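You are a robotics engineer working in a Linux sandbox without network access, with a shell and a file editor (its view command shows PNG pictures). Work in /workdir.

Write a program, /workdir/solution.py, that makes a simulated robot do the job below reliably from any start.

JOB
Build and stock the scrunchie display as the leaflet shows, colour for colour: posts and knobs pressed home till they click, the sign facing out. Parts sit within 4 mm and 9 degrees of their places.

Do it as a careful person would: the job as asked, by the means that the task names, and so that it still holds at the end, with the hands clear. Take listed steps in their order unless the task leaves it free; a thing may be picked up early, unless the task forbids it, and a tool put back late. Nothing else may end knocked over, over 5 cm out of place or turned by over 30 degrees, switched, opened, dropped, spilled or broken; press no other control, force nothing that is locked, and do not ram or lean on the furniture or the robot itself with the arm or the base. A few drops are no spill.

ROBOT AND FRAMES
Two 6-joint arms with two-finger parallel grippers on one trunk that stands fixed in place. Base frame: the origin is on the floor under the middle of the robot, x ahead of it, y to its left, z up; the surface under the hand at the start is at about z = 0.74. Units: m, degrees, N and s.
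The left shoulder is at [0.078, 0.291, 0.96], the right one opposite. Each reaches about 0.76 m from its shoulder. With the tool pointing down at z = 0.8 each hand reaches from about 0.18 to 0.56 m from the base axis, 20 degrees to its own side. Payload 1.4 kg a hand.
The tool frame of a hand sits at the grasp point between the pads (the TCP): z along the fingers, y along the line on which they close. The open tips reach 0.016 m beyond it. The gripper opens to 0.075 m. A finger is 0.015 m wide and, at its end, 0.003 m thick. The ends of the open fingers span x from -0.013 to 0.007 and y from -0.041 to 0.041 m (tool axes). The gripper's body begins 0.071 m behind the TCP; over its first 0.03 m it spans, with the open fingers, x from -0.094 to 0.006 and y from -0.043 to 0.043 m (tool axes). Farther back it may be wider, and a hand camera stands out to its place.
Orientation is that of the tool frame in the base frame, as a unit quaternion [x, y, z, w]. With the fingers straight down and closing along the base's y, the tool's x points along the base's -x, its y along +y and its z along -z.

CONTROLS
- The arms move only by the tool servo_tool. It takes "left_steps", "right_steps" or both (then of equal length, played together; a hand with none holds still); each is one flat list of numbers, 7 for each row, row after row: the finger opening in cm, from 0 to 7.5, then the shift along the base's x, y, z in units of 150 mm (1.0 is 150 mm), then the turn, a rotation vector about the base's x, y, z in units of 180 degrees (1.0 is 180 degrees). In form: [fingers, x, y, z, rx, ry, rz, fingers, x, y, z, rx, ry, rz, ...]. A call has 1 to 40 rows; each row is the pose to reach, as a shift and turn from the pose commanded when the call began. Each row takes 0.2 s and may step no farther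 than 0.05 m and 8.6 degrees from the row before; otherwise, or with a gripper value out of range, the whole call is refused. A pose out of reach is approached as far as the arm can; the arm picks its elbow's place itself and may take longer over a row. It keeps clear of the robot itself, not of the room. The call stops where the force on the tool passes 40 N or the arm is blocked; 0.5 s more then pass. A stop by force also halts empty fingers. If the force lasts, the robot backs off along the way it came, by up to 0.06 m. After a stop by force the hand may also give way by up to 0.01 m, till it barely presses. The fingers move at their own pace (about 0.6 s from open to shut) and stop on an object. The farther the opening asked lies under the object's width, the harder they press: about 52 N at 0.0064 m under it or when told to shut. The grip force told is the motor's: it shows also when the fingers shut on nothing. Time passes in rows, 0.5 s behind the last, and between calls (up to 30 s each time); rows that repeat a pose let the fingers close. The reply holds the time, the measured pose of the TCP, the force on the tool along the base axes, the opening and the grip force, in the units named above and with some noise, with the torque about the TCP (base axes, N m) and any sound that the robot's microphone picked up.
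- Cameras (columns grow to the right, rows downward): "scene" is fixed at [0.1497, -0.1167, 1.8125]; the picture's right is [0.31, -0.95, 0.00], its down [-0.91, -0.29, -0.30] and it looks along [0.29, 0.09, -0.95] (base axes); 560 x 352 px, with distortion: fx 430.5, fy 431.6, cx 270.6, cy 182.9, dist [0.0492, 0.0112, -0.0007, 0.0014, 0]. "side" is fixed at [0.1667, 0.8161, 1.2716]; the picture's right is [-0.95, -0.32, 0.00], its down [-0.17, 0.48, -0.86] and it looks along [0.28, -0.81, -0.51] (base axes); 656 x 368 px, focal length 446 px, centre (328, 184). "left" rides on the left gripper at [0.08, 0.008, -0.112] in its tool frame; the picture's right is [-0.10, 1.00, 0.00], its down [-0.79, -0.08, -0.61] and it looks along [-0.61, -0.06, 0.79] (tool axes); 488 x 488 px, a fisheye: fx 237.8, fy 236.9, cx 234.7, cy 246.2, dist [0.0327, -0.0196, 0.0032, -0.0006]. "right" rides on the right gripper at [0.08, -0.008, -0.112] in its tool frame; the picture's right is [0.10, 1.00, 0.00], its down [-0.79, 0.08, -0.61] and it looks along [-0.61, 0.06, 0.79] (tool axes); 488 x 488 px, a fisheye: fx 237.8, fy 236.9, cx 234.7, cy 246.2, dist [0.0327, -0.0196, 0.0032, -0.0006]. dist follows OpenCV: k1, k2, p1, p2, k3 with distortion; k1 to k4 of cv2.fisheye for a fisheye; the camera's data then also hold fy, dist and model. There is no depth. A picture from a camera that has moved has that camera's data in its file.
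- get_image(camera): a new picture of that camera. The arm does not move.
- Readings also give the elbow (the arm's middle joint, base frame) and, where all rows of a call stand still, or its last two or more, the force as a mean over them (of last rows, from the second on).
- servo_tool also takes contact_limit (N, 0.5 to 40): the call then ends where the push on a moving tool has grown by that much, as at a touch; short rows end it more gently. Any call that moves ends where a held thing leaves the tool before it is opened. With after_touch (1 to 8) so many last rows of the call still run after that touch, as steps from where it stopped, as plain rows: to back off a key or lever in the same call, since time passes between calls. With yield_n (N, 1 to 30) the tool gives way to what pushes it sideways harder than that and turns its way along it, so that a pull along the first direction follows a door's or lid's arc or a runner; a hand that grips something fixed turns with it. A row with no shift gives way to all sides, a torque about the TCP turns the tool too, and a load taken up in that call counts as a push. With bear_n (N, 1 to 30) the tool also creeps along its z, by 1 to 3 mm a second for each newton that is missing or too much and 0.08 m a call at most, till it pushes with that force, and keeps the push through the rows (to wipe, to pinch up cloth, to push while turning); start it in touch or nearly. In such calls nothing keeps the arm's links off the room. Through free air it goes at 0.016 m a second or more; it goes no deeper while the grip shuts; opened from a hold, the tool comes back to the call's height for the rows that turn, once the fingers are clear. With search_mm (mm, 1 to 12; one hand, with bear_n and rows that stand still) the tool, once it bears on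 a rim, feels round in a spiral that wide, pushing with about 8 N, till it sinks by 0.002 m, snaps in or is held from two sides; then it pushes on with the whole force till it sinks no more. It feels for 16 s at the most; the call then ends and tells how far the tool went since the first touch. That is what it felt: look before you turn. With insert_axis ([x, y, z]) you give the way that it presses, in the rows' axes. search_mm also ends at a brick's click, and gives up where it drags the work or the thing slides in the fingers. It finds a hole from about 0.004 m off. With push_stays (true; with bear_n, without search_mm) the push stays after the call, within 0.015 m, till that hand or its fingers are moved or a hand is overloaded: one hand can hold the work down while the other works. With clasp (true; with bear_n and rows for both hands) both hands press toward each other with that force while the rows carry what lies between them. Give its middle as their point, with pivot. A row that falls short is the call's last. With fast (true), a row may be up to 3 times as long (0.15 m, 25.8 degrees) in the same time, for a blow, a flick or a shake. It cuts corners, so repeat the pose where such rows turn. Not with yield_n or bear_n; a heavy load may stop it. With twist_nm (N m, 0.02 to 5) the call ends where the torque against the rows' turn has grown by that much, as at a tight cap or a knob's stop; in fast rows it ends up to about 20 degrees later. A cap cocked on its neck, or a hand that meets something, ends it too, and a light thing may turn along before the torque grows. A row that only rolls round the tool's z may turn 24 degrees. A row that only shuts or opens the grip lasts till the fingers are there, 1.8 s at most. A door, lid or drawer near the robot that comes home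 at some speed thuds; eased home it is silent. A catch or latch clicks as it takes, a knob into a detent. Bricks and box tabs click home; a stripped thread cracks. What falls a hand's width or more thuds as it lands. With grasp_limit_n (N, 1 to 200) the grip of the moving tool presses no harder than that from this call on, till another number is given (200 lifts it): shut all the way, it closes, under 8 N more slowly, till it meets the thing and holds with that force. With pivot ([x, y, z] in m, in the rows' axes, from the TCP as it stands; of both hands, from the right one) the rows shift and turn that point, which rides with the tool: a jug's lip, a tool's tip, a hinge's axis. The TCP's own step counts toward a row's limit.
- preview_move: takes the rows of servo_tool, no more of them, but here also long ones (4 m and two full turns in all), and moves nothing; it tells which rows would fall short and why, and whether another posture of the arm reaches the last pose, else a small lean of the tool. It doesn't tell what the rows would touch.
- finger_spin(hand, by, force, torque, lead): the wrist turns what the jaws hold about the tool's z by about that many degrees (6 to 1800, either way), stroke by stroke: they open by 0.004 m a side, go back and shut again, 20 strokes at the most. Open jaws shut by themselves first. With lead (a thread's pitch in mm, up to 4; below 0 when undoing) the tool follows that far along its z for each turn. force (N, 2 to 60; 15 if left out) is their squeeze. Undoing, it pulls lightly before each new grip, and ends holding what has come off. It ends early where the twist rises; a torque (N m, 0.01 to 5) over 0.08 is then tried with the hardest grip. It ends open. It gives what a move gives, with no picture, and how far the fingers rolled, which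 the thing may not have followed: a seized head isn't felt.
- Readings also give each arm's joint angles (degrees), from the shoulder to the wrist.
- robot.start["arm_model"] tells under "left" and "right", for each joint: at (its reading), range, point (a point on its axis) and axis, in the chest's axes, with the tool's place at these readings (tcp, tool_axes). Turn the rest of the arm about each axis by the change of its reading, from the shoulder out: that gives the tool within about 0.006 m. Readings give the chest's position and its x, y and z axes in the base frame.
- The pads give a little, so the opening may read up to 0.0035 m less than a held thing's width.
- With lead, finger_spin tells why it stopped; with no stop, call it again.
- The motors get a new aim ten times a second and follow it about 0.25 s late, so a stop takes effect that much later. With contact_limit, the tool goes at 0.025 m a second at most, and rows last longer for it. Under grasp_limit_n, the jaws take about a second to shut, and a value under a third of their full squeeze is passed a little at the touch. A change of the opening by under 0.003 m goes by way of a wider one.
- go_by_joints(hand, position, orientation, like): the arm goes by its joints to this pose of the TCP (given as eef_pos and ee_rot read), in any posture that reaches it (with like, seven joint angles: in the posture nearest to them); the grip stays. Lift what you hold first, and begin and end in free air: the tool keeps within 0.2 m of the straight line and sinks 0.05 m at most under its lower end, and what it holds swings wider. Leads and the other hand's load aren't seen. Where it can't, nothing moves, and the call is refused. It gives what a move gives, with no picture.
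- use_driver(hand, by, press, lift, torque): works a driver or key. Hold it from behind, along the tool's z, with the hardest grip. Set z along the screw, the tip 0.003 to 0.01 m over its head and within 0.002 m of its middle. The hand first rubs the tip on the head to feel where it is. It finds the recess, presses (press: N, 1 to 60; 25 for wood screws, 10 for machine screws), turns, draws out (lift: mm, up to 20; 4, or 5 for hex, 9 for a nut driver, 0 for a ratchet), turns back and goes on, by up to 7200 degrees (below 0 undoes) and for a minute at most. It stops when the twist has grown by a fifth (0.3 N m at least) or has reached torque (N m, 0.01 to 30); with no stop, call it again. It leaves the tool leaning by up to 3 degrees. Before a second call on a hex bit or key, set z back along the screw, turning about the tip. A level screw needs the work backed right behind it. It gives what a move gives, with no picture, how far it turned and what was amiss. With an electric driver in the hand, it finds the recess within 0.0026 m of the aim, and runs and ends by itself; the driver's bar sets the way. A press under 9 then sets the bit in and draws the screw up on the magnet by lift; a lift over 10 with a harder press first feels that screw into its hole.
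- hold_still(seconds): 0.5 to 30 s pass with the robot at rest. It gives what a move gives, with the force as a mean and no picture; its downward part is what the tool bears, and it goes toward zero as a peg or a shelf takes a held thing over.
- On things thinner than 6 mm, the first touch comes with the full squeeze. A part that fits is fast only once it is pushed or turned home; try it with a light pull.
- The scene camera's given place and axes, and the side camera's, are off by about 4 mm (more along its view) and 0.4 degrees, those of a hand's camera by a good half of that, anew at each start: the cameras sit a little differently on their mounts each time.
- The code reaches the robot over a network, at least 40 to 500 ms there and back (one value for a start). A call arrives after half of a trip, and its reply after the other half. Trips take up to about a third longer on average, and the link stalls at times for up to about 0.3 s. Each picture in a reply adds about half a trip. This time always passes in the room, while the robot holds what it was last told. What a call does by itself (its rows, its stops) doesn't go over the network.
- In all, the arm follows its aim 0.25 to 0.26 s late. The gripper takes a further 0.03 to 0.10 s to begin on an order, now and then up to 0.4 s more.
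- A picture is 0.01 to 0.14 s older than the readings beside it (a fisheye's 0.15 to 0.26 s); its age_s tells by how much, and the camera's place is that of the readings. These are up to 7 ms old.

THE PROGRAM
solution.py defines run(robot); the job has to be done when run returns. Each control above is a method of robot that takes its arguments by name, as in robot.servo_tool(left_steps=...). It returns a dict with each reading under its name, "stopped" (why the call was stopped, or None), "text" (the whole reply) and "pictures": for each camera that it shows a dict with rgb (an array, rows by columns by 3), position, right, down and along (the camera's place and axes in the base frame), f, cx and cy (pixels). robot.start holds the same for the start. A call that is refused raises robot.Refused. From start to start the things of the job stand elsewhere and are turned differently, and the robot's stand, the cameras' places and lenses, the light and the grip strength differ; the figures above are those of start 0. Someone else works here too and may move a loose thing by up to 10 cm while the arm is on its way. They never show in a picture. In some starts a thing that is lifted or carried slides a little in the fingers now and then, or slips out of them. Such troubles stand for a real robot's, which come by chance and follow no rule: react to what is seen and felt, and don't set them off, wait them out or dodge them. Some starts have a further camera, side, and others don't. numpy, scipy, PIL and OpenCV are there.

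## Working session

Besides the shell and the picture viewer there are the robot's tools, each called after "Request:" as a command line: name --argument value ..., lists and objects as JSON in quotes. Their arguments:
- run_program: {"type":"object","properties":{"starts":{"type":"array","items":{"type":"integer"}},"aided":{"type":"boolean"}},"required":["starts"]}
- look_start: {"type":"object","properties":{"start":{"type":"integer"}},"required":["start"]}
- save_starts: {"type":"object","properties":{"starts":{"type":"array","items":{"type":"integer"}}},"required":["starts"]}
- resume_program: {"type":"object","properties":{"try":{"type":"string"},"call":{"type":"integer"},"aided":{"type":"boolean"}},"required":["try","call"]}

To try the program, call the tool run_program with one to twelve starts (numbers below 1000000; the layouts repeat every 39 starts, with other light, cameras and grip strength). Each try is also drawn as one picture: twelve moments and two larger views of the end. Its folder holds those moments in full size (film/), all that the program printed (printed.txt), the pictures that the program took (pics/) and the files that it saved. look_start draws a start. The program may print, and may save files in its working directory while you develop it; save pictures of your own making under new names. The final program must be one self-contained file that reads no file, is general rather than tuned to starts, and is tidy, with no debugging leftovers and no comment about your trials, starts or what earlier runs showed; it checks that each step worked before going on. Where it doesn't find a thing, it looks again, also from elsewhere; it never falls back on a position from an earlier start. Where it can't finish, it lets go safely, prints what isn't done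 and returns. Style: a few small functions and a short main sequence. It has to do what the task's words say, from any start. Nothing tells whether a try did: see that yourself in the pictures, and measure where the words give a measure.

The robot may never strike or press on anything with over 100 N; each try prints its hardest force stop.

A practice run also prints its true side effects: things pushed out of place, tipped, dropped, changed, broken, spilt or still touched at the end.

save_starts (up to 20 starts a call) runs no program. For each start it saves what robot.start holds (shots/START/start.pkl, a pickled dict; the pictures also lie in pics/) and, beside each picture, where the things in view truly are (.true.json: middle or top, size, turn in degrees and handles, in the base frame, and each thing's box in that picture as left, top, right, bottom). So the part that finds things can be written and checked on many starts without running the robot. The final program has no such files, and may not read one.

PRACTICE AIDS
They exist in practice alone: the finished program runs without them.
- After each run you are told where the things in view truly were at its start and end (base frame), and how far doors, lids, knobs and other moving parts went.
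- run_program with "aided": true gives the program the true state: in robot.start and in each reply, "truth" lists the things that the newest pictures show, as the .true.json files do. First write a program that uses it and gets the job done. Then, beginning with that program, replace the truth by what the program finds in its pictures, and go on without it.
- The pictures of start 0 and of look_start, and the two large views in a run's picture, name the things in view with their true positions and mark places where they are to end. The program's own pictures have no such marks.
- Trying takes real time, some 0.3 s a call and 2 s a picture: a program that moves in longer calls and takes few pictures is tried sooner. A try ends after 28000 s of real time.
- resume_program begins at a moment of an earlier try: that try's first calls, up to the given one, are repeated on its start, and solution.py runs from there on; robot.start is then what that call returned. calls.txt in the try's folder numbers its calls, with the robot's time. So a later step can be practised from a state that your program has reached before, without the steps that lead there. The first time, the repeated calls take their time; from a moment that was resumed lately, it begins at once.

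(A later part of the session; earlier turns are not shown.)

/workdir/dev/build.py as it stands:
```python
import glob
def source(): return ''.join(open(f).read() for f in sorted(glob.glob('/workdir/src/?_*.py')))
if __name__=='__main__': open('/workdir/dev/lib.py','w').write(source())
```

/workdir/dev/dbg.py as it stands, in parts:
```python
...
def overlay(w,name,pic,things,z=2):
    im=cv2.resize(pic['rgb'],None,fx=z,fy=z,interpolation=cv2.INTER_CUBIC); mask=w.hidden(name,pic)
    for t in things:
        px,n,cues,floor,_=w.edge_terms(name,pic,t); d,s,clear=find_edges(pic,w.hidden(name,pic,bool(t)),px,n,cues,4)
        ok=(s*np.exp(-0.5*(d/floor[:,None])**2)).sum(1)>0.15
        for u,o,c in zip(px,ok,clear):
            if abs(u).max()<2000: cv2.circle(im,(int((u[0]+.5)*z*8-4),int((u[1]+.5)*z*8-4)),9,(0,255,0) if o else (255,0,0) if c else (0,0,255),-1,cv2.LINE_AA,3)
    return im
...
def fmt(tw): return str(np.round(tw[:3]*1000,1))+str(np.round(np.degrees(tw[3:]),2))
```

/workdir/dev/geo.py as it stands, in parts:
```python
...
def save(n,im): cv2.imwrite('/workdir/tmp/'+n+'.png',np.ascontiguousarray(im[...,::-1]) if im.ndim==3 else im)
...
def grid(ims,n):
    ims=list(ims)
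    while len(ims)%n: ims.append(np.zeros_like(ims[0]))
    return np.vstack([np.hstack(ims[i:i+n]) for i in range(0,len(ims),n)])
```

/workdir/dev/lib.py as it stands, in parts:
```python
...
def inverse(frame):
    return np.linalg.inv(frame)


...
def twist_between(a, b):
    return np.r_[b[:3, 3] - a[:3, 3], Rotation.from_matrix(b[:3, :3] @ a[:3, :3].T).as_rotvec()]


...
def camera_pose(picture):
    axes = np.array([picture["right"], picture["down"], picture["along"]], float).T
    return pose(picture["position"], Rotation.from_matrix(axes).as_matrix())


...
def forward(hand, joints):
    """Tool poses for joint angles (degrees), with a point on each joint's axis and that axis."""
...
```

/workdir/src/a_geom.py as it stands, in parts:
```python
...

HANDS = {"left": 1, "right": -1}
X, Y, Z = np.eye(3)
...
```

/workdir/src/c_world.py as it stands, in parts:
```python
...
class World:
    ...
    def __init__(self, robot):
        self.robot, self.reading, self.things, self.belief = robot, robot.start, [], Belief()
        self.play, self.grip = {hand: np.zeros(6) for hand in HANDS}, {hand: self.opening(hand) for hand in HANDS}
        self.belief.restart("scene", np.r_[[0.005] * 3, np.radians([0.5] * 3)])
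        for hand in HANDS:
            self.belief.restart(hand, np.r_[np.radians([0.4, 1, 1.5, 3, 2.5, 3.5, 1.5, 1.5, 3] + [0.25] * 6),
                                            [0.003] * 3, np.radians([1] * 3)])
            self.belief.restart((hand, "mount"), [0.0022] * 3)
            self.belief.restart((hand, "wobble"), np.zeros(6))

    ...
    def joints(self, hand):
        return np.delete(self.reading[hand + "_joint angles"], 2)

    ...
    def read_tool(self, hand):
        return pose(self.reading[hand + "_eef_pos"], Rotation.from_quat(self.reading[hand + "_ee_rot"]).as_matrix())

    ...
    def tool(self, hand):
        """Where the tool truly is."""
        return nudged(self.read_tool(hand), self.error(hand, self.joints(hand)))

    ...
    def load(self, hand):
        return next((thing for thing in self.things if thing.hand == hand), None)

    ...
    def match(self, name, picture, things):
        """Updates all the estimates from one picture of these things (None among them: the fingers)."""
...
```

Request:
run_program --starts '[22]' --aided true

```text
start 22: the program ran to its end; ended at 0 s after 1 calls; force stops 0; side effects: none; picture: runs/007_start22/film.png
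truly, at the start (base frame, m): display plinth middle [0.472, 0.03, 0.766], turned -90.0 degrees; pink sample scrunchie middle [0.319, 0.124, 0.762], turned 136.0 degrees; green sample scrunchie middle [0.349, -0.06, 0.762], turned 130.0 degrees; green sample scrunchie middle [0.412, 0.3, 0.762], turned -31.0 degrees; cream sample scrunchie middle [0.453, -0.281, 0.762], turned 180.0 degrees; pink sample scrunchie middle [0.529, 0.324, 0.762], turned 98.0 degrees; gold sample scrunchie middle [0.327, -0.171, 0.762], turned -10.0 degrees; gold sample scrunchie middle [0.448, 0.438, 0.75], turned 152.0 degrees; green sample scrunchie middle [0.416, -0.177, 0.762], turned 81.0 degrees; cream sample scrunchie middle [0.526, 0.233, 0.762], turned 167.0 degrees; name sign middle [0.617, -0.095, 0.778], turned -90.0 degrees; short post middle [0.617, 0.07, 0.79], turned -90.0 degrees; post knob middle [0.493, -0.355, 0.752], turned -112.0 degrees; tall post middle [0.617, 0.01, 0.81], turned -90.0 degrees; post knob middle [0.631, -0.236, 0.764], turned -4.0 degrees; medium post middle [0.617, 0.13, 0.8], turned -90.0 degrees
truly, at the end (base frame, m): display plinth middle [0.472, 0.03, 0.766], turned -90.0 degrees; pink sample scrunchie middle [0.319, 0.124, 0.762], turned 136.0 degrees; green sample scrunchie middle [0.349, -0.06, 0.762], turned 130.0 degrees; green sample scrunchie middle [0.412, 0.3, 0.762], turned -31.0 degrees; cream sample scrunchie middle [0.453, -0.281, 0.762], turned 180.0 degrees; pink sample scrunchie middle [0.529, 0.324, 0.762], turned 98.0 degrees; gold sample scrunchie middle [0.327, -0.171, 0.762], turned -10.0 degrees; gold sample scrunchie middle [0.448, 0.438, 0.75], turned 152.0 degrees; green sample scrunchie middle [0.416, -0.177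, 0.762], turned 81.0 degrees; cream sample scrunchie middle [0.526, 0.233, 0.762], turned 167.0 degrees; name sign middle [0.617, -0.095, 0.778], turned -90.0 degrees; short post middle [0.617, 0.07, 0.79], turned -90.0 degrees; post knob middle [0.493, -0.355, 0.752], turned -112.0 degrees; tall post middle [0.617, 0.01, 0.81], turned -90.0 degrees; post knob middle [0.631, -0.236, 0.764], turned -4.0 degrees; medium post middle [0.617, 0.13, 0.8], turned -90.0 degrees
Traceback (most recent call last):
  File "solution.py", line 50, in run
    w.match('scene',P['scene'],[mat,pl]); park(w,'left'); hand='right'
                                          ~~~~^^^^^^^^^^
  File "/workdir/dev/lib.py", line 681, in park
    travel(world, hand, goal)
    ~~~~~~^^^^^^^^^^^^^^^^^^^
  File "/workdir/dev/lib.py", line 673, in travel
    stopped = play(world, hand, [*part, part[-1]])["stopped"]
              ~~~~^^^^^^^^^^^^^^^^^^^^^^^^^^^^^^^^
  File "/workdir/dev/lib.py", line 604, in play
    return world.call("servo_tool", **{hand + "_steps": [float(value) for value in rows]}, **options)
           ~~~~~~~~~~^^^^^^^^^^^^^^^^^^^^^^^^^^^^^^^^^^^^^^^^^^^^^^^^^^^^^^^^^^^^^^^^^^^^^^^^^^^^^^^^
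  File "/workdir/dev/lib.py", line 349, in call
    reply = getattr(self.robot, control)(**arguments)
  File "/workdir/dev/harness.py", line 12, in f
    o=getattr(s.r,n)(**k); STATE['n']+=1
Refused: 7.51 is not a number from 0 to 7.5
calls 0 real 0
```

```bash
cd /workdir; sed -i 's/{hand: self.opening(hand) for hand in HANDS}/dict.fromkeys(HANDS, WIDEST)/' src/c_world.py; sed -i 's/^HANDS = {"left": 1, "right": -1}/HANDS, WIDEST = {"left": 1, "right": -1}, 0.075/' src/a_geom.py; cd dev; python build.py
```

```text
(no output)
```

Request:
run_program --starts '[22]' --aided true

```text
start 22: the program ran to its end; ended at 81 s after 60 calls; force stops 0; side effects: none; picture: runs/008_start22/film.png
truly, at the start (base frame, m): display plinth middle [0.472, 0.03, 0.766], turned -90.0 degrees; pink sample scrunchie middle [0.319, 0.124, 0.762], turned 136.0 degrees; green sample scrunchie middle [0.349, -0.06, 0.762], turned 130.0 degrees; green sample scrunchie middle [0.412, 0.3, 0.762], turned -31.0 degrees; cream sample scrunchie middle [0.453, -0.281, 0.762], turned 180.0 degrees; pink sample scrunchie middle [0.529, 0.324, 0.762], turned 98.0 degrees; gold sample scrunchie middle [0.327, -0.171, 0.762], turned -10.0 degrees; gold sample scrunchie middle [0.448, 0.438, 0.75], turned 152.0 degrees; green sample scrunchie middle [0.416, -0.177, 0.762], turned 81.0 degrees; cream sample scrunchie middle [0.526, 0.233, 0.762], turned 167.0 degrees; name sign middle [0.617, -0.095, 0.778], turned -90.0 degrees; short post middle [0.617, 0.07, 0.79], turned -90.0 degrees; post knob middle [0.493, -0.355, 0.752], turned -112.0 degrees; tall post middle [0.617, 0.01, 0.81], turned -90.0 degrees; post knob middle [0.631, -0.236, 0.764], turned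 -4.0 degrees; medium post middle [0.617, 0.13, 0.8], turned -90.0 degrees
truly, at the end (base frame, m): display plinth middle [0.472, 0.03, 0.766], turned -90.0 degrees; pink sample scrunchie middle [0.319, 0.124, 0.762], turned 136.0 degrees; green sample scrunchie middle [0.349, -0.06, 0.762], turned 130.0 degrees; green sample scrunchie middle [0.412, 0.3, 0.762], turned -31.0 degrees; cream sample scrunchie middle [0.453, -0.281, 0.762], turned 180.0 degrees; pink sample scrunchie middle [0.529, 0.324, 0.762], turned 98.0 degrees; gold sample scrunchie middle [0.327, -0.171, 0.762], turned -10.0 degrees; gold sample scrunchie middle [0.448, 0.438, 0.75], turned 152.0 degrees; green sample scrunchie middle [0.416, -0.177, 0.762], turned 81.0 degrees; cream sample scrunchie middle [0.526, 0.233, 0.762], turned 167.0 degrees; name sign middle [0.435, 0.031, 0.792], turned -90.0 degrees; short post middle [0.617, 0.07, 0.79], turned -90.0 degrees; post knob middle [0.493, -0.355, 0.752], turned -112.0 degrees; tall post middle [0.488, 0.03, 0.818], turned -80.0 degrees; post knob middle [0.631, -0.236, 0.764], turned -4.0 degrees; medium post middle [0.617, 0.13, 0.8], turned -90.0 degrees
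94, 0.819] tilt true 9 est 13.6 sup 0.78
sign None est-true [-16.6  -8.5  -7.9] true [0.454, 0.039, 0.839] tilt true 2 est 1.5 sup 0.53
sign None est-true [-4.  -4.7  3.6] true [0.436, 0.032, 0.804] tilt true 6 est 0.3 sup 0.74
miss [ 0.4 -3.2 -0.1][ 0.09  0.59 -0.33]
  call 26 ['the right tool went since the first touch: [0.0, -0.0012, -0.0117]', 'stopped in row 3 (right hand): it sank and bears again, or is held from two sides; the commanded pose is now the measured one'] [-2.06, -4.22, 6.79]
pressed [-1.3 -3.4 -7.2][ 0.22  1.41 -0.17]
sign None est-true [-4.5 -4.   2.2] true [0.437, 0.031, 0.793] tilt true 6 est 1.9 sup 0.61
after sign None est-true [-2.5 -4.   3.7] true [0.435, 0.031, 0.792] tilt true 0 est 1.9 sup 0.71
spin 30.0 1.01
post tall est-true [ 1.6  2.4 -0.5] true [0.617, 0.01, 0.81] tilt true 0 est 0.0 sup 0.75
at grasp [-0.2 -0.4 -2.2][-0.13  0.25 -0.02]
post tall est-true [ 0.3  0.2 -0.5] true [0.617, 0.01, 0.81] tilt true 0 est 0.0 sup 0.73
closed 0.0138 51.0 [-2.2, -0.4, 0.1]
in hand [ 0.035  -0.0008  0.0359]
lifted 0.0138 51.3 [-0.5, -0.4, -1.0] None
post tall est-true [ 1.9  1.1 -3. ] true [0.615, 0.009, 0.841] tilt true 1 est 1.5 sup 0.75
spin 100.0 0.0
post tall est-true [-0.   4.4 -2.4] true [0.487, 0.025, 0.867] tilt true 1 est 1.2 sup 0.70
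post tall est-true [ 1.1  4.5 -3. ] true [0.484, 0.024, 0.84] tilt true 2 est 1.6 sup 0.74
miss [-0.3 -1.8 -1.7][-0.09  0.55 -0.1 ]
  call 55 ['the right tool went since the first touch: [0.0023, 0.005, -0.0178]', 'heard: snap', 'stopped in row 3 (right hand): it sank and bears again, or is held from two sides; the commanded pose is now the measured one'] [-3.24, -2.1, 7.23]
pressed [ 2.9  6.4 -2.2][ 1.55 -1.58  0.46]
after post tall est-true [-2.8 -0.7  0.4] true [0.488, 0.03, 0.818] tilt true 0 est 0.0 sup 0.84
spin -180.0 inf
Traceback (most recent call last):
  File "solution.py", line 60, in run
    knob=max(w.all('knob'),key=lambda t:w.where(t)[1,3]); grab(w,hand,knob,0.006*Z,20,0.05,200)
                                                          ~~~~^^^^^^^^^^^^^^^^^^^^^^^^^^^^^^^^^
  File "solution.py", line 9, in grab
    w.grip[hand]=0.075; travel(w,hand,shifted(tool,rise*Z)); w.belief.loosen(t,spread(0.003)); look(w,hand,t); print(near(w,t))
                        ~~~~~~^^^^^^^^^^^^^^^^^^^^^^^^^^^^^
  File "/workdir/dev/lib.py", line 675, in travel
    raise Setback(f"the {hand} arm stopped on its way: {stopped}")
lib.Setback: the right arm stopped on its way: None
calls 60 real 144
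```

```bash
cd /workdir/runs/008_start22; head -9 printed.txt | cut -c1-300; ls ov | tr '\n' ' '; export OMP_NUM_THREADS=1; cat > /workdir/dev/ov.py <<'EOF'
import sys; sys.path.insert(0,'/workdir/dev')
from geo import *
d=sys.argv[1]; a,b=int(sys.argv[2]),int(sys.argv[3]); full=len(sys.argv)>4
fs=[f for f in sorted(glob.glob(f'/workdir/runs/{d}*/ov/*.jpg')) if a<=int(f.split('/')[-1][:3])<=b and 'scene' not in f]
ims=[]
for f in fs:
    im=cv2.imread(f)[...,::-1]; im=(cv2.resize(im[:760],None,fx=0.65,fy=0.65,interpolation=cv2.INTER_AREA) if full else im[190:690,220:720]).copy()
    cv2.putText(im,f.split('/')[-1][:-4],(5,20),0,0.7,(255,255,0),2); ims.append(im)
save('a',grid(ims,min(len(ims),3 if full else 4)))
EOF
python /workdir/dev/ov.py 008 6 30
```

```text
sign None est-true [ 8.7 -5.3  0. ] true [0.617, -0.095, 0.778] tilt true 0 est 0.0 sup 0.43
at grasp [-0.3 -0.1  1.4][0.06 0.27 0.37]
sign None est-true [ 8.2 -6.6  0. ] true [0.617, -0.095, 0.778] tilt true 0 est 0.0 sup 0.47
closed 0.0046 11.7 [2.2, -0.2, 1.6]
sign None est-true [ 9.1 -6.6 -1. ] true [0.616, -0.095, 0.779] tilt true 4 est 0.0 sup 0.47
lifted 0.0046 11.0 [-9.9, -0.8, 1.2] None
closed 0.0043 28.9 [-3.0, -0.3, 0.5]
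sign None est-true [-2.  -6.5  1.1] true [0.627, -0.094, 0.819] tilt true 9 est 13.6 sup 0.78
sign None est-true [-16.6  -8.5  -7.9] true [0.454, 0.039, 0.839] tilt true 2 est 1.5 sup 0.53
000_scene.jpg 001_right.jpg 003_right.jpg 005_right.jpg 007_right.jpg 010_right.jpg 012_right.jpg 015_right.jpg 017_right.jpg 022_right.jpg 027_right.jpg 030_right.jpg 032_right.jpg 041_right.jpg 044_right.jpg 046_right.jpg 051_right.jpg 058_right.jpg 
```

View /workdir/tmp/a.png

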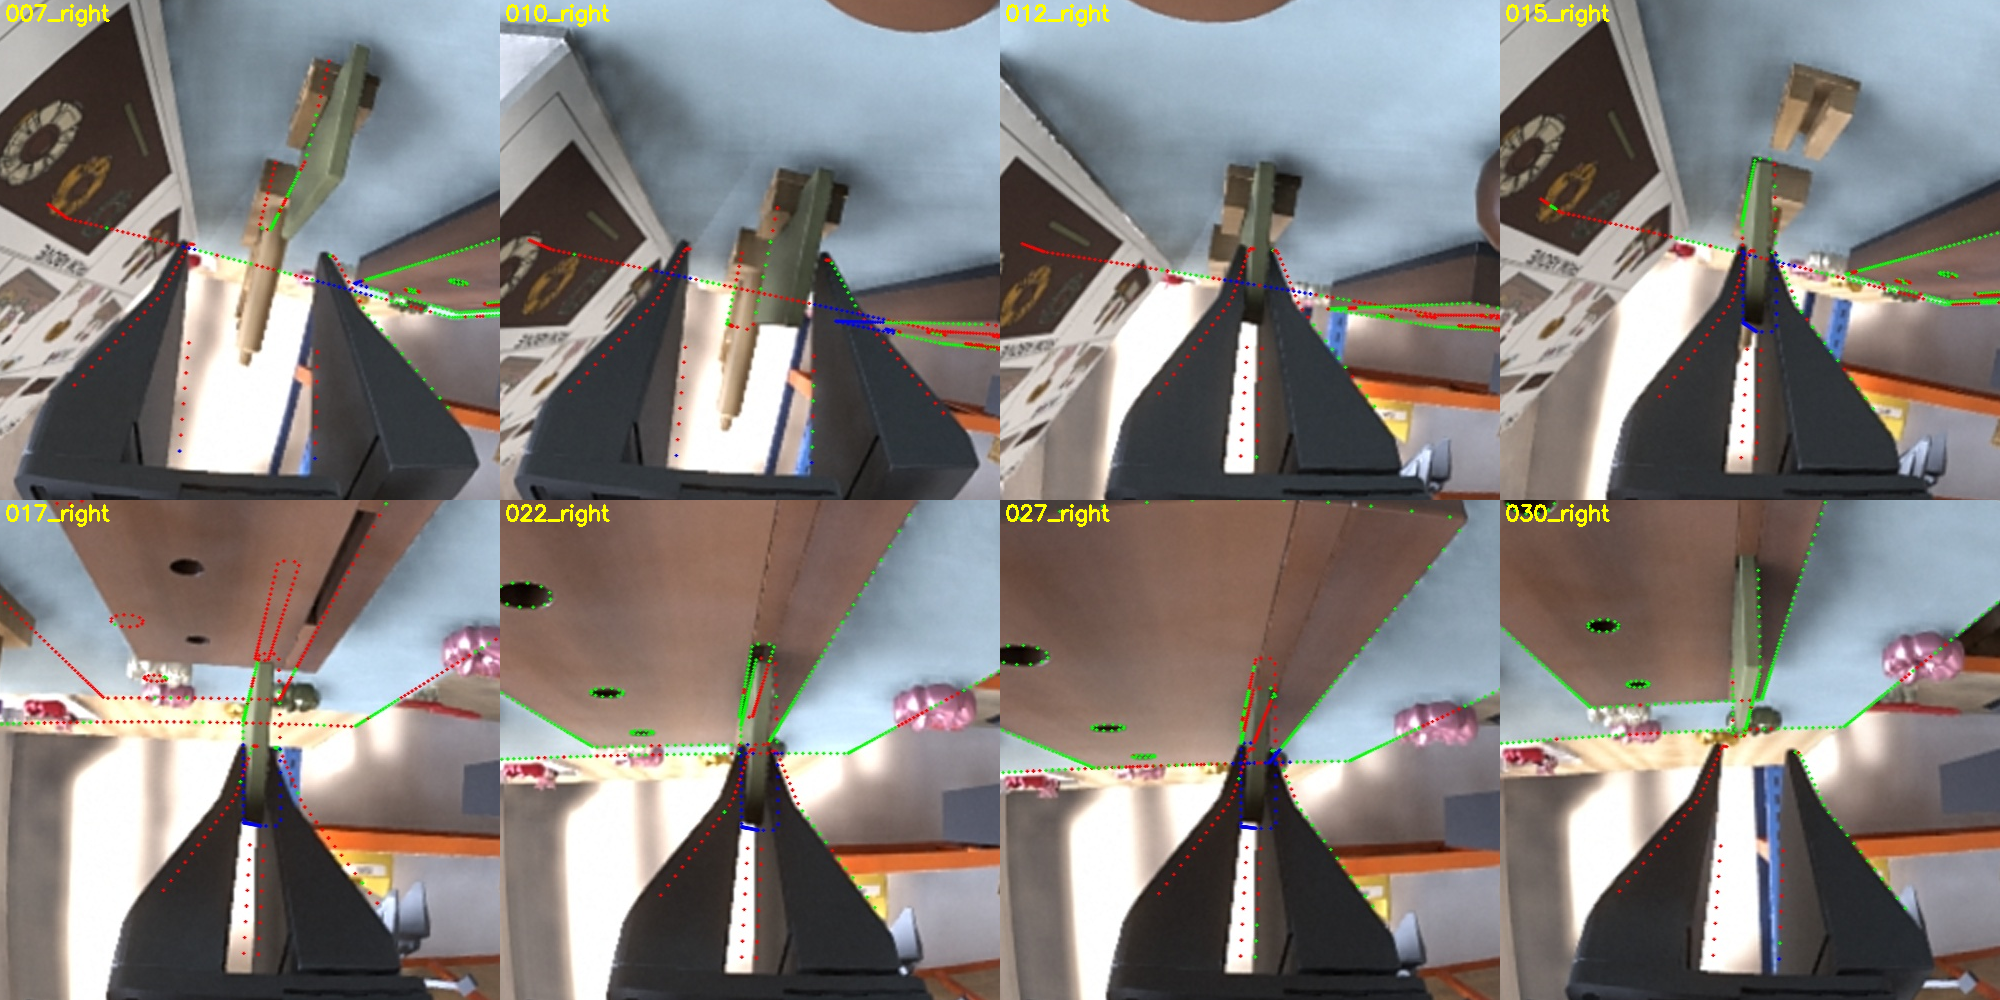

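```bash
cd /workdir/runs/008_start22; export OMP_NUM_THREADS=1; python - <<'EOF'
import sys; sys.path.insert(0,'/workdir/dev')
from geo import *
ims=[cv2.imread(f'ov/{n}_right.jpg')[...,::-1] for n in('001','005','007','017')]
save('a',grid(ims,2))
EOF
```

```text
(no output)
```

View /workdir/tmp/a.png

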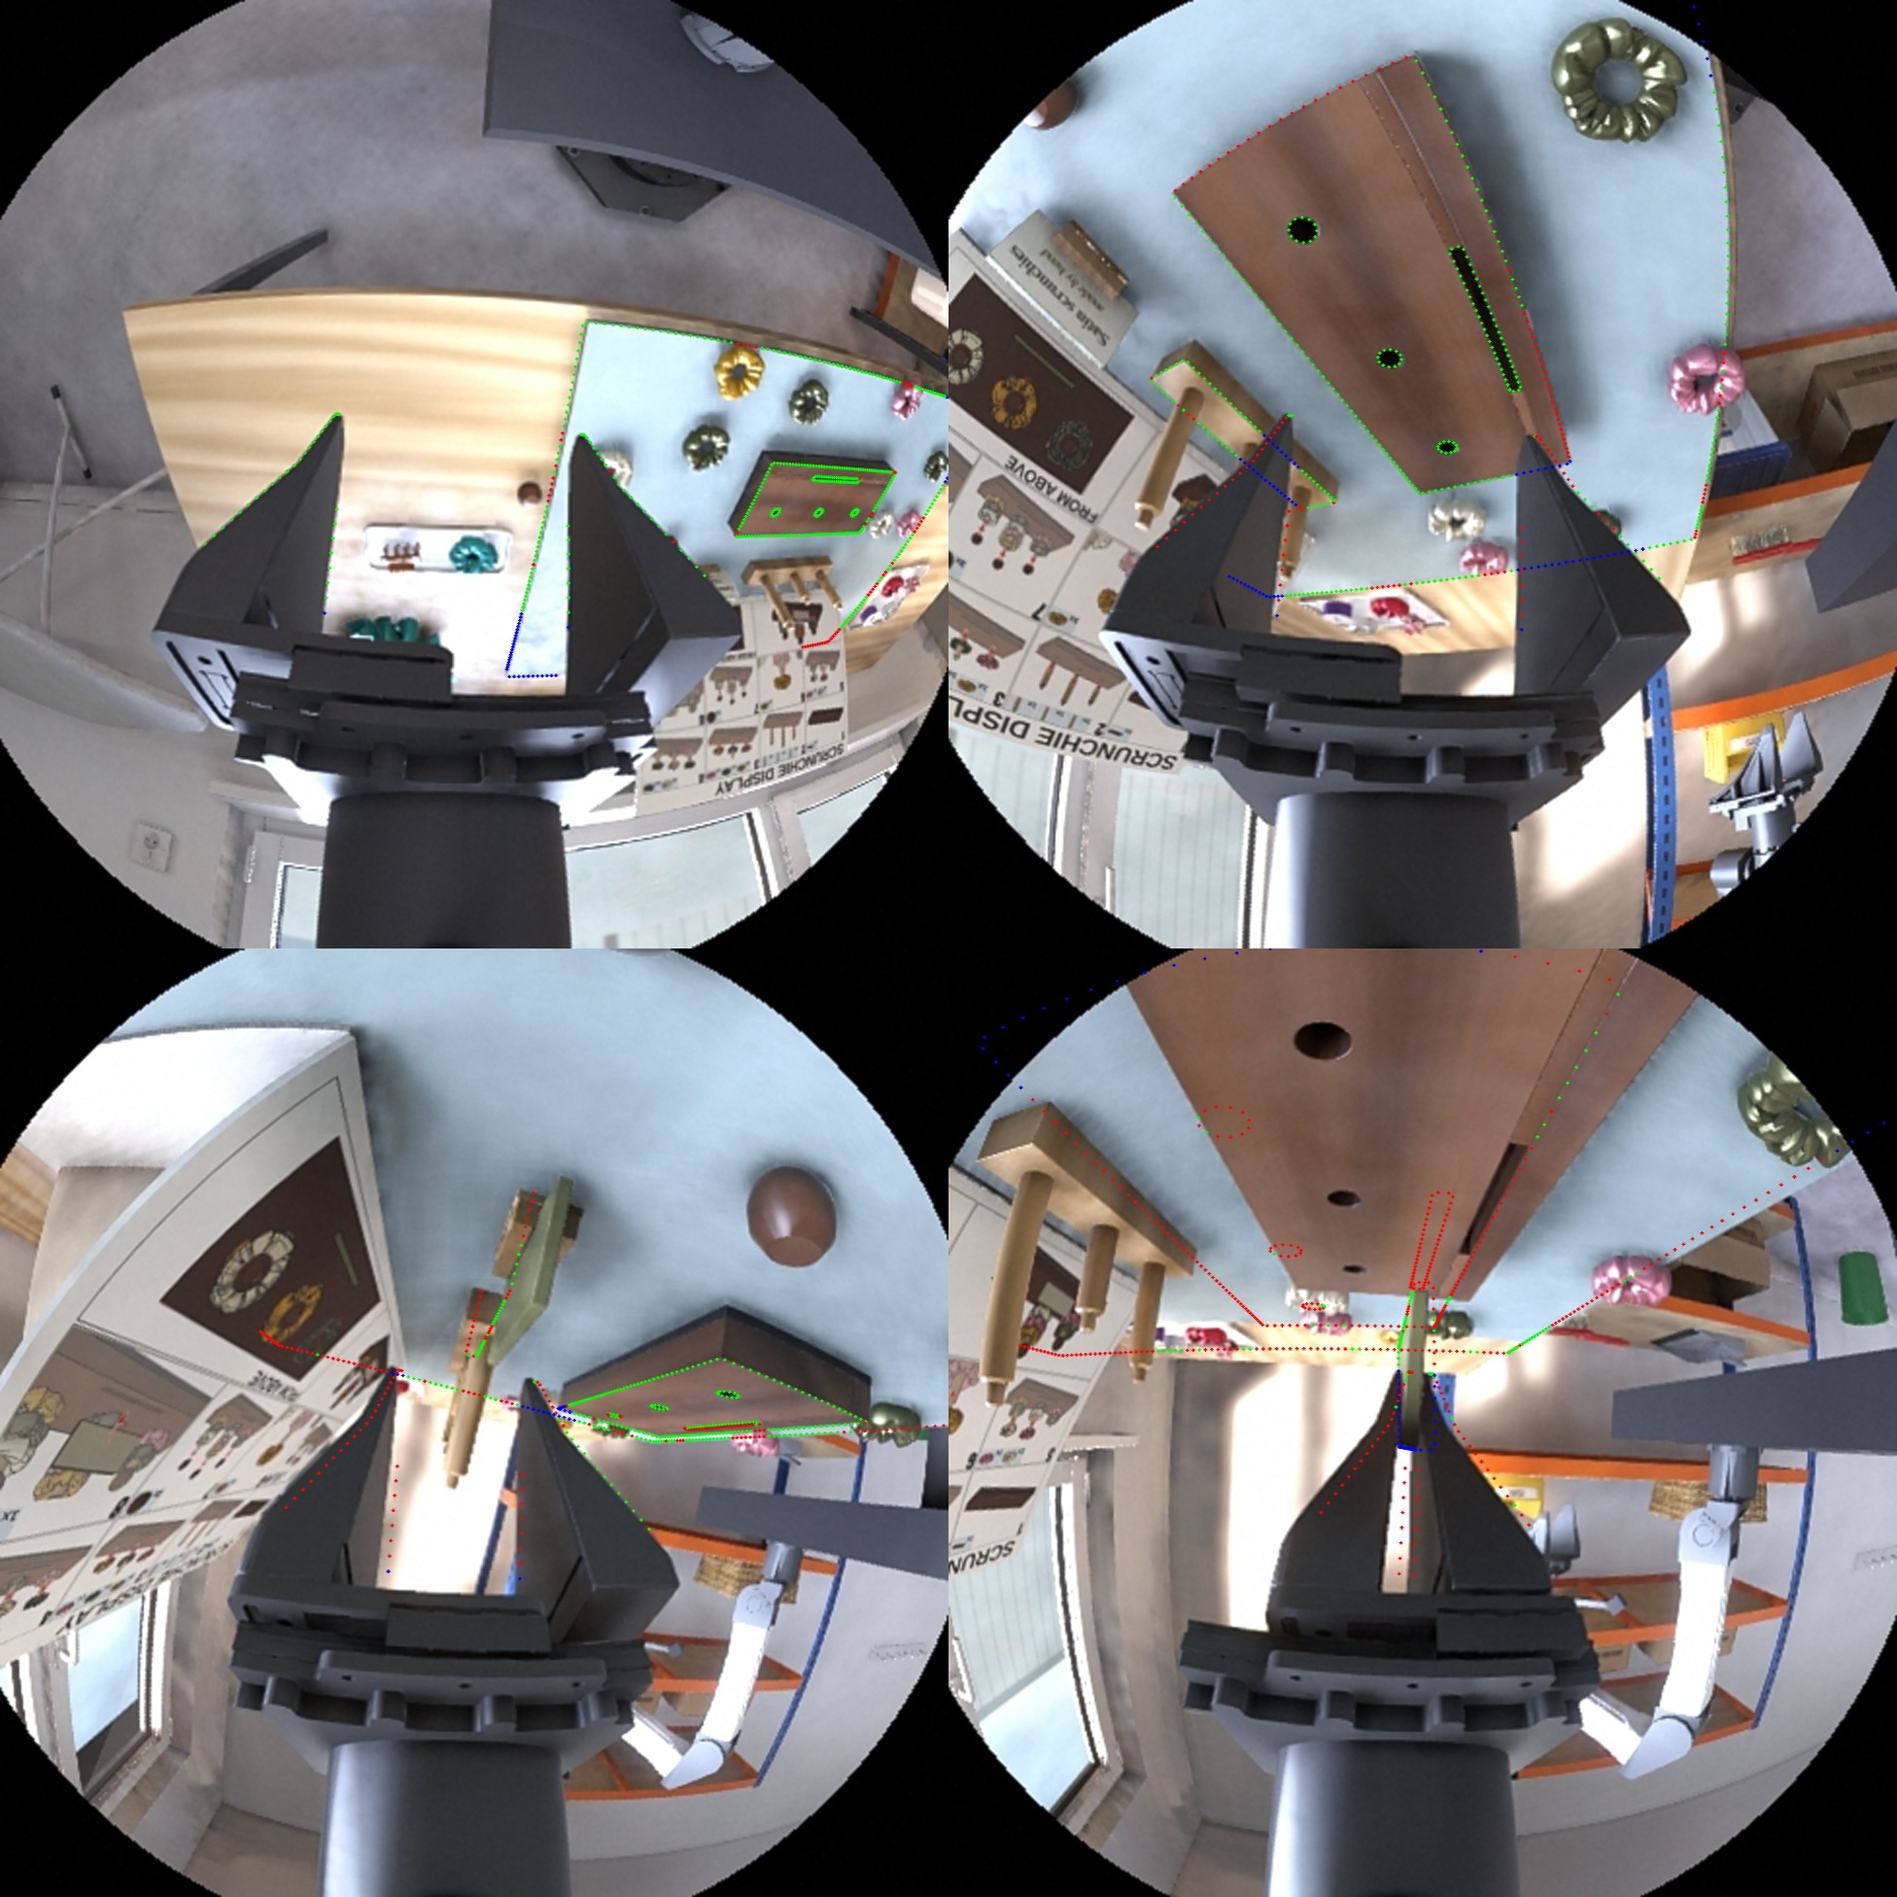

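```bash
cd /workdir/dev; export OMP_NUM_THREADS=1; cat > t8.py <<'EOF'
from dbg import *
import sys
d=glob.glob(f'../runs/{sys.argv[1]}*')[0]
L=pickle.load(open(d+'/log.pkl','rb'))
for f in sorted(glob.glob(d+'/snap/*')):
    w,name,pic,things,T=pickle.load(open(f,'rb'))
    if name=='scene': continue
    n=int(f.split('/')[-1][:3]); m=inverse(w.read_tool(name))@camera_pose(pic)
    if 'm0' not in dir(): m0=m
    k=L[n-2][1] if n>1 else {}; rows=np.array(k.get(name+'_steps',[0]*7)).reshape(-1,7)
    print(n,fmt(twist_between(m0,m)),pic.get('age_s'),'rows',len(rows),'dt',round(L[n-2][2].get('time',0)-L[n-3][2].get('time',0),1) if n>2 and 'time' in L[n-3][2] else '',w.joints(name),(w.belief[name,'mount']*1000).round(1))
EOF
python t8.py 008; python t8.py 006; cat ../runs/008_start22/calls.txt | head -24 | tr '\n' ';'
```

```text
1 [0. 0. 0.][0. 0. 0.] 0.217 rows 1 dt  [-30.1   5.1  91.3  82.9  90.9 -30.1] [0. 0. 0.]
3 [-0.8 -0.2  0.4][0.12 0.03 0.04] 0.226 rows 15 dt 3.8 [22.4 27.  88.1 53.5 92.8  9.2] [ 1.1 -2.5  1.8]
5 [-0.5 -1.6  0.9][ 0.09  0.01 -0.  ] 0.213 rows 12 dt  [ 37.5  43.6  66.6  49.5  84.2 -23.7] [ 1.4 -2.3  1.6]
7 [ 0.3 -2.5  1.1][ 0.05 -0.06 -0.03] 0.211 rows 12 dt  [  8.8  71.6  31.2  56.2  43.1 -80.5] [ 1.5 -2.1  1.6]
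10 [ 1.3 -1.5  1.8][-0.04  0.05  0.11] 0.237 rows 2 dt 1.0 [  7.9  77.6  28.6  55.4  41.8 -82.3] [ 1.6 -2.   1.8]
12 [-0.2 -2.5  1.1][0.15 0.05 0.  ] 0.225 rows 2 dt  [  7.8  75.5  33.   55.9  40.8 -81.1] [ 1.6 -2.1  1.7]
15 [ 0.4 -2.5  1.3][0.11 0.03 0.09] 0.24 rows 2 dt 0.9 [  7.8  76.5  22.3  62.3  41.  -82. ] [ 1.5 -2.   1.9]
17 [-0.6 -3.3  0.8][ 0.18 -0.11 -0.05] 0.217 rows 11 dt  [ 28.   36.8  96.3  17.2  45.7 -50.9] [ 1.5 -1.9  2.1]
22 [-0.1 -3.1  1.2][-0.03  0.05 -0.03] 0.228 rows 2 dt 1.0 [ 28.3  39.4  97.1  15.5  45.6 -50.8] [ 1.5 -1.9  2. ]
27 [-0.1 -2.6  0.7][ 0.13  0.05 -0.02] 0.236 rows 3 dt 3.2 [ 27.9  41.1  97.3  14.   45.  -50.6] [ 1.5 -1.9  2.2]
30 [-0.6 -2.3  1.7][ 0.04  0.01 -0.07] 0.232 rows 5 dt 1.5 [ 27.8  36.3  94.3  22.7  45.2 -50.7] [ 1.5 -1.8  2.3]
32 [-0.3 -0.6  1.4][0.06 0.06 0.01] 0.224 rows 16 dt  [29.8 62.  40.9 29.8 89.9 -3.3] [ 1.5 -1.8  2.2]
41 [ 0.3 -1.   1.4][0.05 0.03 0.04] 0.22 rows 2 dt 1.0 [29.7 62.9 52.9 17.5 89.4 -2.3] [ 1.4 -1.7  2.3]
44 [-0.4 -0.6  1. ][0.16 0.14 0.02] 0.234 rows 7 dt 2.0 [29.5 61.2 48.7 24.3 89.5 -2.4] [ 1.3 -1.7  2.4]
46 [-0.2 -0.9  1.2][0.13 0.02 0.08] 0.227 rows 8 dt  [37.6 33.3 93.6  5.5 87.4 -3.5] [ 1.3 -1.7  2.3]
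51 [-0.3 -1.2  1.2][ 0.01 -0.   -0.  ] 0.222 rows 2 dt 1.0 [37.4 35.2 97.7 -0.9 87.3 -3. ] [ 1.4 -1.7  2.1]
58 [-0.1 -1.1  1.4][ 0.13 -0.07  0.03] 0.226 rows 5 dt 1.6 [37.7 32.  97.4 -0.7 87.3 -3.2] [ 1.4 -1.7  2. ]
1 [0. 0. 0.][0. 0. 0.] 0.208 rows 1 dt  [26.4  8.  96.3 75.7 89.5 26.5] [0. 0. 0.]
3 [-0.1  0.2  0.1][ 0.08  0.03 -0.13] 0.235 rows 8 dt 2.6 [22.9 27.5 87.7 53.4 91.5  8.8] [-1.5  0.8  3.8]
5 [-0.6  0.5 -0. ][ 0.12 -0.01 -0.12] 0.233 rows 12 dt  [ 35.2  39.2  74.5  45.8  81.5 -26.8] [-1.6  0.6  4. ]
7 [-0.2  0.4  0.1][ 0.09  0.03 -0.11] 0.226 rows 7 dt  [ 21.   60.3  42.4  53.8  66.8 -48.9] [-1.4  0.5  4. ]
13 [-1.  -0.5  0.7][0.18 0.02 0.01] 0.232 rows 3 dt 1.3 [ 21.4  59.6  54.4  42.1  67.7 -48.5] [-1.4  0.4  4. ]
16 [-0.3  0.3  0.2][ 0.04  0.08 -0.13] 0.212 rows 7 dt 2.2 [ 21.4  59.3  48.2  49.9  67.4 -48.6] [-1.5  0.5  4.1]
18 [-0.4  0.6  0.4][ 0.11  0.08 -0.08] 0.224 rows 10 dt  [ 27.4  18.6 112.9  14.1  89.9  -6.3] [-1.4  0.5  3.8]
23 [-0.8  0.4  0. ][ 0.05 -0.   -0.18] 0.231 rows 2 dt 1.2 [ 27.3  20.9 115.6   8.9  88.8  -5.7] [-1.4  0.5  3.8]
28 [-0.6  0.4 -0.1][ 0.04  0.09 -0.17] 0.213 rows 3 dt 4.3 [ 27.1  23.5 119.5   0.1  88.1  -6.2] [-1.4  0.5  3.7]
31 [-0.3  0.4  0. ][ 0.05  0.03 -0.14] 0.224 rows 6 dt 2.1 [ 27.   17.  114.1  12.6  88.1  -6.1] [-1.4  0.4  3.6]
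33 [-0.4 -0.1 -0.2][ 0.11  0.01 -0.17] 0.21 rows 8 dt  [ 8.3 44.6 78.  35.1 88.6 -5.5] [-1.4  0.4  3.6]
37 [-0.5  0.3 -0.3][ 0.15  0.09 -0.07] 0.222 rows 3 dt 1.5 [ 8.4 48.4 84.8 24.7 89.2 -5.7] [-1.3  0.4  3.5]
40 [-0.6  0.3  0. ][-0.    0.05 -0.05] 0.238 rows 7 dt 2.2 [ 8.4 44.9 82.8 31.1 89.3 -5.9] [-1.3  0.4  3.5]
42 [-0.6 -0.2 -0.4][-0.    0.08 -0.09] 0.215 rows 19 dt  [ 28.3  39.4  73.6  72.9 107.9 105.8] [-1.3  0.4  3.6]
45 [ 0.  -0.   0.1][ 0.02 -0.04 -0.05] 0.231 rows 2 dt 1.2 [ 28.8  39.2  78.9  66.7 107.4 106.2] [-1.3  0.5  3.7]
47 [-0.1  0.1 -0.3][ 0.02  0.02 -0.06] 0.222 rows 11 dt  [ 28.6  43.2  84.8  56.5 106.8 106.2] [-1.4  0.5  3.8]
50 [-0.4 -0.2 -0. ][ 0.07  0.   -0.1 ] 0.237 rows 5 dt 1.8 [ 28.3  38.9  79.4  66.5 106.6 105.8] [-1.4  0.5  3.9]
1 3.9 s servo_tool;2 7.7 s servo_tool;3 7.7 s get_image;4 10.9 s servo_tool;5 10.9 s get_image;6 14.2 s servo_tool;7 14.2 s get_image;8 15.8 s servo_tool;9 16.8 s servo_tool;10 16.8 s get_image;11 21.1 s servo_tool;12 21.1 s get_image;13 23.9 s servo_tool;14 24.8 s servo_tool;15 24.9 s get_image;16 27.9 s servo_tool;17 27.9 s get_image;18 29.2 s servo_tool;19 30.2 s servo_tool;20 31.1 s servo_tool;21 32.1 s servo_tool;22 32.1 s get_image;23 33.3 s servo_tool;24 34.3 s servo_tool;
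```

```bash
cd /workdir/dev; export OMP_NUM_THREADS=1; cat > t9.py <<'EOF'
from dbg import *
import sys
for run in('008','006'):
    d=glob.glob(f'../runs/{run}*')[0]; A=[];b=[]
    for f in sorted(glob.glob(d+'/snap/*')):
        w,name,pic,things,T=pickle.load(open(f,'rb'))
        if name=='scene': continue
        t=w.read_tool(name); A.append(np.hstack([t[:3,:3],np.eye(3)])); b.append(pic['position']-t[:3,3])
        if 0: print(fmt(twist_between(forward(name,w.joints(name))[0],t)))
    A=np.vstack(A); b=np.concatenate(b); x=np.linalg.lstsq(A,b,rcond=None)[0]; print(x*1000); print(((b-A@x).reshape(-1,3)*1000).round(1).T)
w,name,pic,things,T=pickle.load(open('../runs/008_start22/snap/017_right.pkl','rb'))
a=overlay(w,name,pic,things); t0=w.tool(name); w.match(name,pic,things); print(fmt(twist_between(t0,w.tool(name))))
geo.save('a',np.hstack([a,overlay(w,name,pic,things)]))
EOF
python t9.py; sed -n 36,70p ../runs/005_start7/printed.txt | grep step | cut -c1-150 | head -8
```

```text
[  79.5027   -7.8916 -111.924     1.02      1.5063   -0.2904]
[[-0.3  0.3 -0.1  0.  -0.8 -0.1  0.   0.7  0.5  0.  -0.2  0.1 -0.  -0.1 -0.2  0.1  0. ]
 [-0.   0.1 -0.2 -0.3 -0.3  0.1 -0.1  0.2  0.2 -0.3  0.8  0.2 -0.3  0.1  0.  -0.1  0. ]
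 [ 0.1 -0.  -0.3  0.1 -1.4  0.4 -0.1  0.7  0.   0.3  0.1 -0.  -0.4  0.3  0.1  0.2 -0.1]]
[  79.6015    7.6839 -111.3611    0.147    -0.003     1.0127]
[[-0.1 -0.1  0.3  0.1 -0.5 -0.   0.2  0.1 -0.1 -0.2 -0.2 -0.   0.2  0.2 -0.  -0.1  0.2]
 [-0.1  0.1 -0.1  0.2 -1.   0.1  0.3  0.1  0.2  0.4 -0.3  0.2  0.1  0.2 -0.2 -0.2  0.1]
 [-0.1 -0.2  0.1 -0.2 -0.3 -0.2 -0.3  0.2  0.2 -0.1  0.2  0.3  0.   0.5 -0.2  0.1 -0. ]]
[ 0.7 -1.  -0.1][-0.02 -0.76  0.16]
   step [2, 0, 0] [ 1.6 -0.1  0.7] [-0.13 -0.09 -0.02] None [-2.4, 1.1, -1.2] [-0.02, -0.01, 0.01] [27.2, 30.1, 0.0, 84.2, 45.5, 92.2, 7.1] 32.9
   step [2, 0, 0] [1.5 0.5 0.4] [ 0.09 -0.02  0.13] None [-3.6, 0.2, -1.4] [-0.04, 0.0, 0.08] [27.0, 30.3, 0.0, 83.8, 45.6, 92.2, 7.1] 33.9
   step [2, 0, 0] [ 1.8 -0.7  0.4] [-0.09 -0.12 -0.26] None [-2.5, 0.8, -0.2] [0.0, 0.02, 0.01] [27.0, 30.6, 0.0, 83.2, 45.8, 92.2, 6.9] 34.8
   step [-2, 0, 0] [-0.4 -0.2 -0.1] [0. 0. 0.] None [0.8, -0.5, 0.0] [-0.01, -0.01, 0.01] [27.1, 30.6, 0.0, 83.3, 45.8, 92.2, 6.9] 35.8
   step [-2, 0, 0] [-2.6  0.5 -2.6] [ 0.32  0.42 -0.07] None [1.0, -0.7, -0.5] [0.0, 0.02, 0.0] [27.2, 30.5, 0.0, 83.9, 45.7, 92.2, 6.9] 36.8
   step [-2, 0, 0] [-1.1 -0.4  0.4] [-0.09  0.02 -0.13] None [1.8, -0.4, -0.2] [-0.02, 0.02, 0.0] [27.3, 30.4, 0.0, 84.0, 45.7, 92.2, 6.9] 37.8
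   step [-2, 0, 0] [-3.4  1.  -0.2] [0.15 0.2  0.01] None [1.9, -0.6, -0.4] [-0.03, -0.02, -0.05] [27.4, 29.8, 0.0, 85.0, 45.6, 92.2, 7.0] 38.8
   step [-2, 0, 0] [-2.   0.7 -0.4] [ 0.04  0.11 -0.11] None [2.5, -0.5, 0.1] [0.01, 0.0, -0.02] [27.4, 29.4, 0.0, 85.6, 45.4, 92.2, 7.0] 39.7
```

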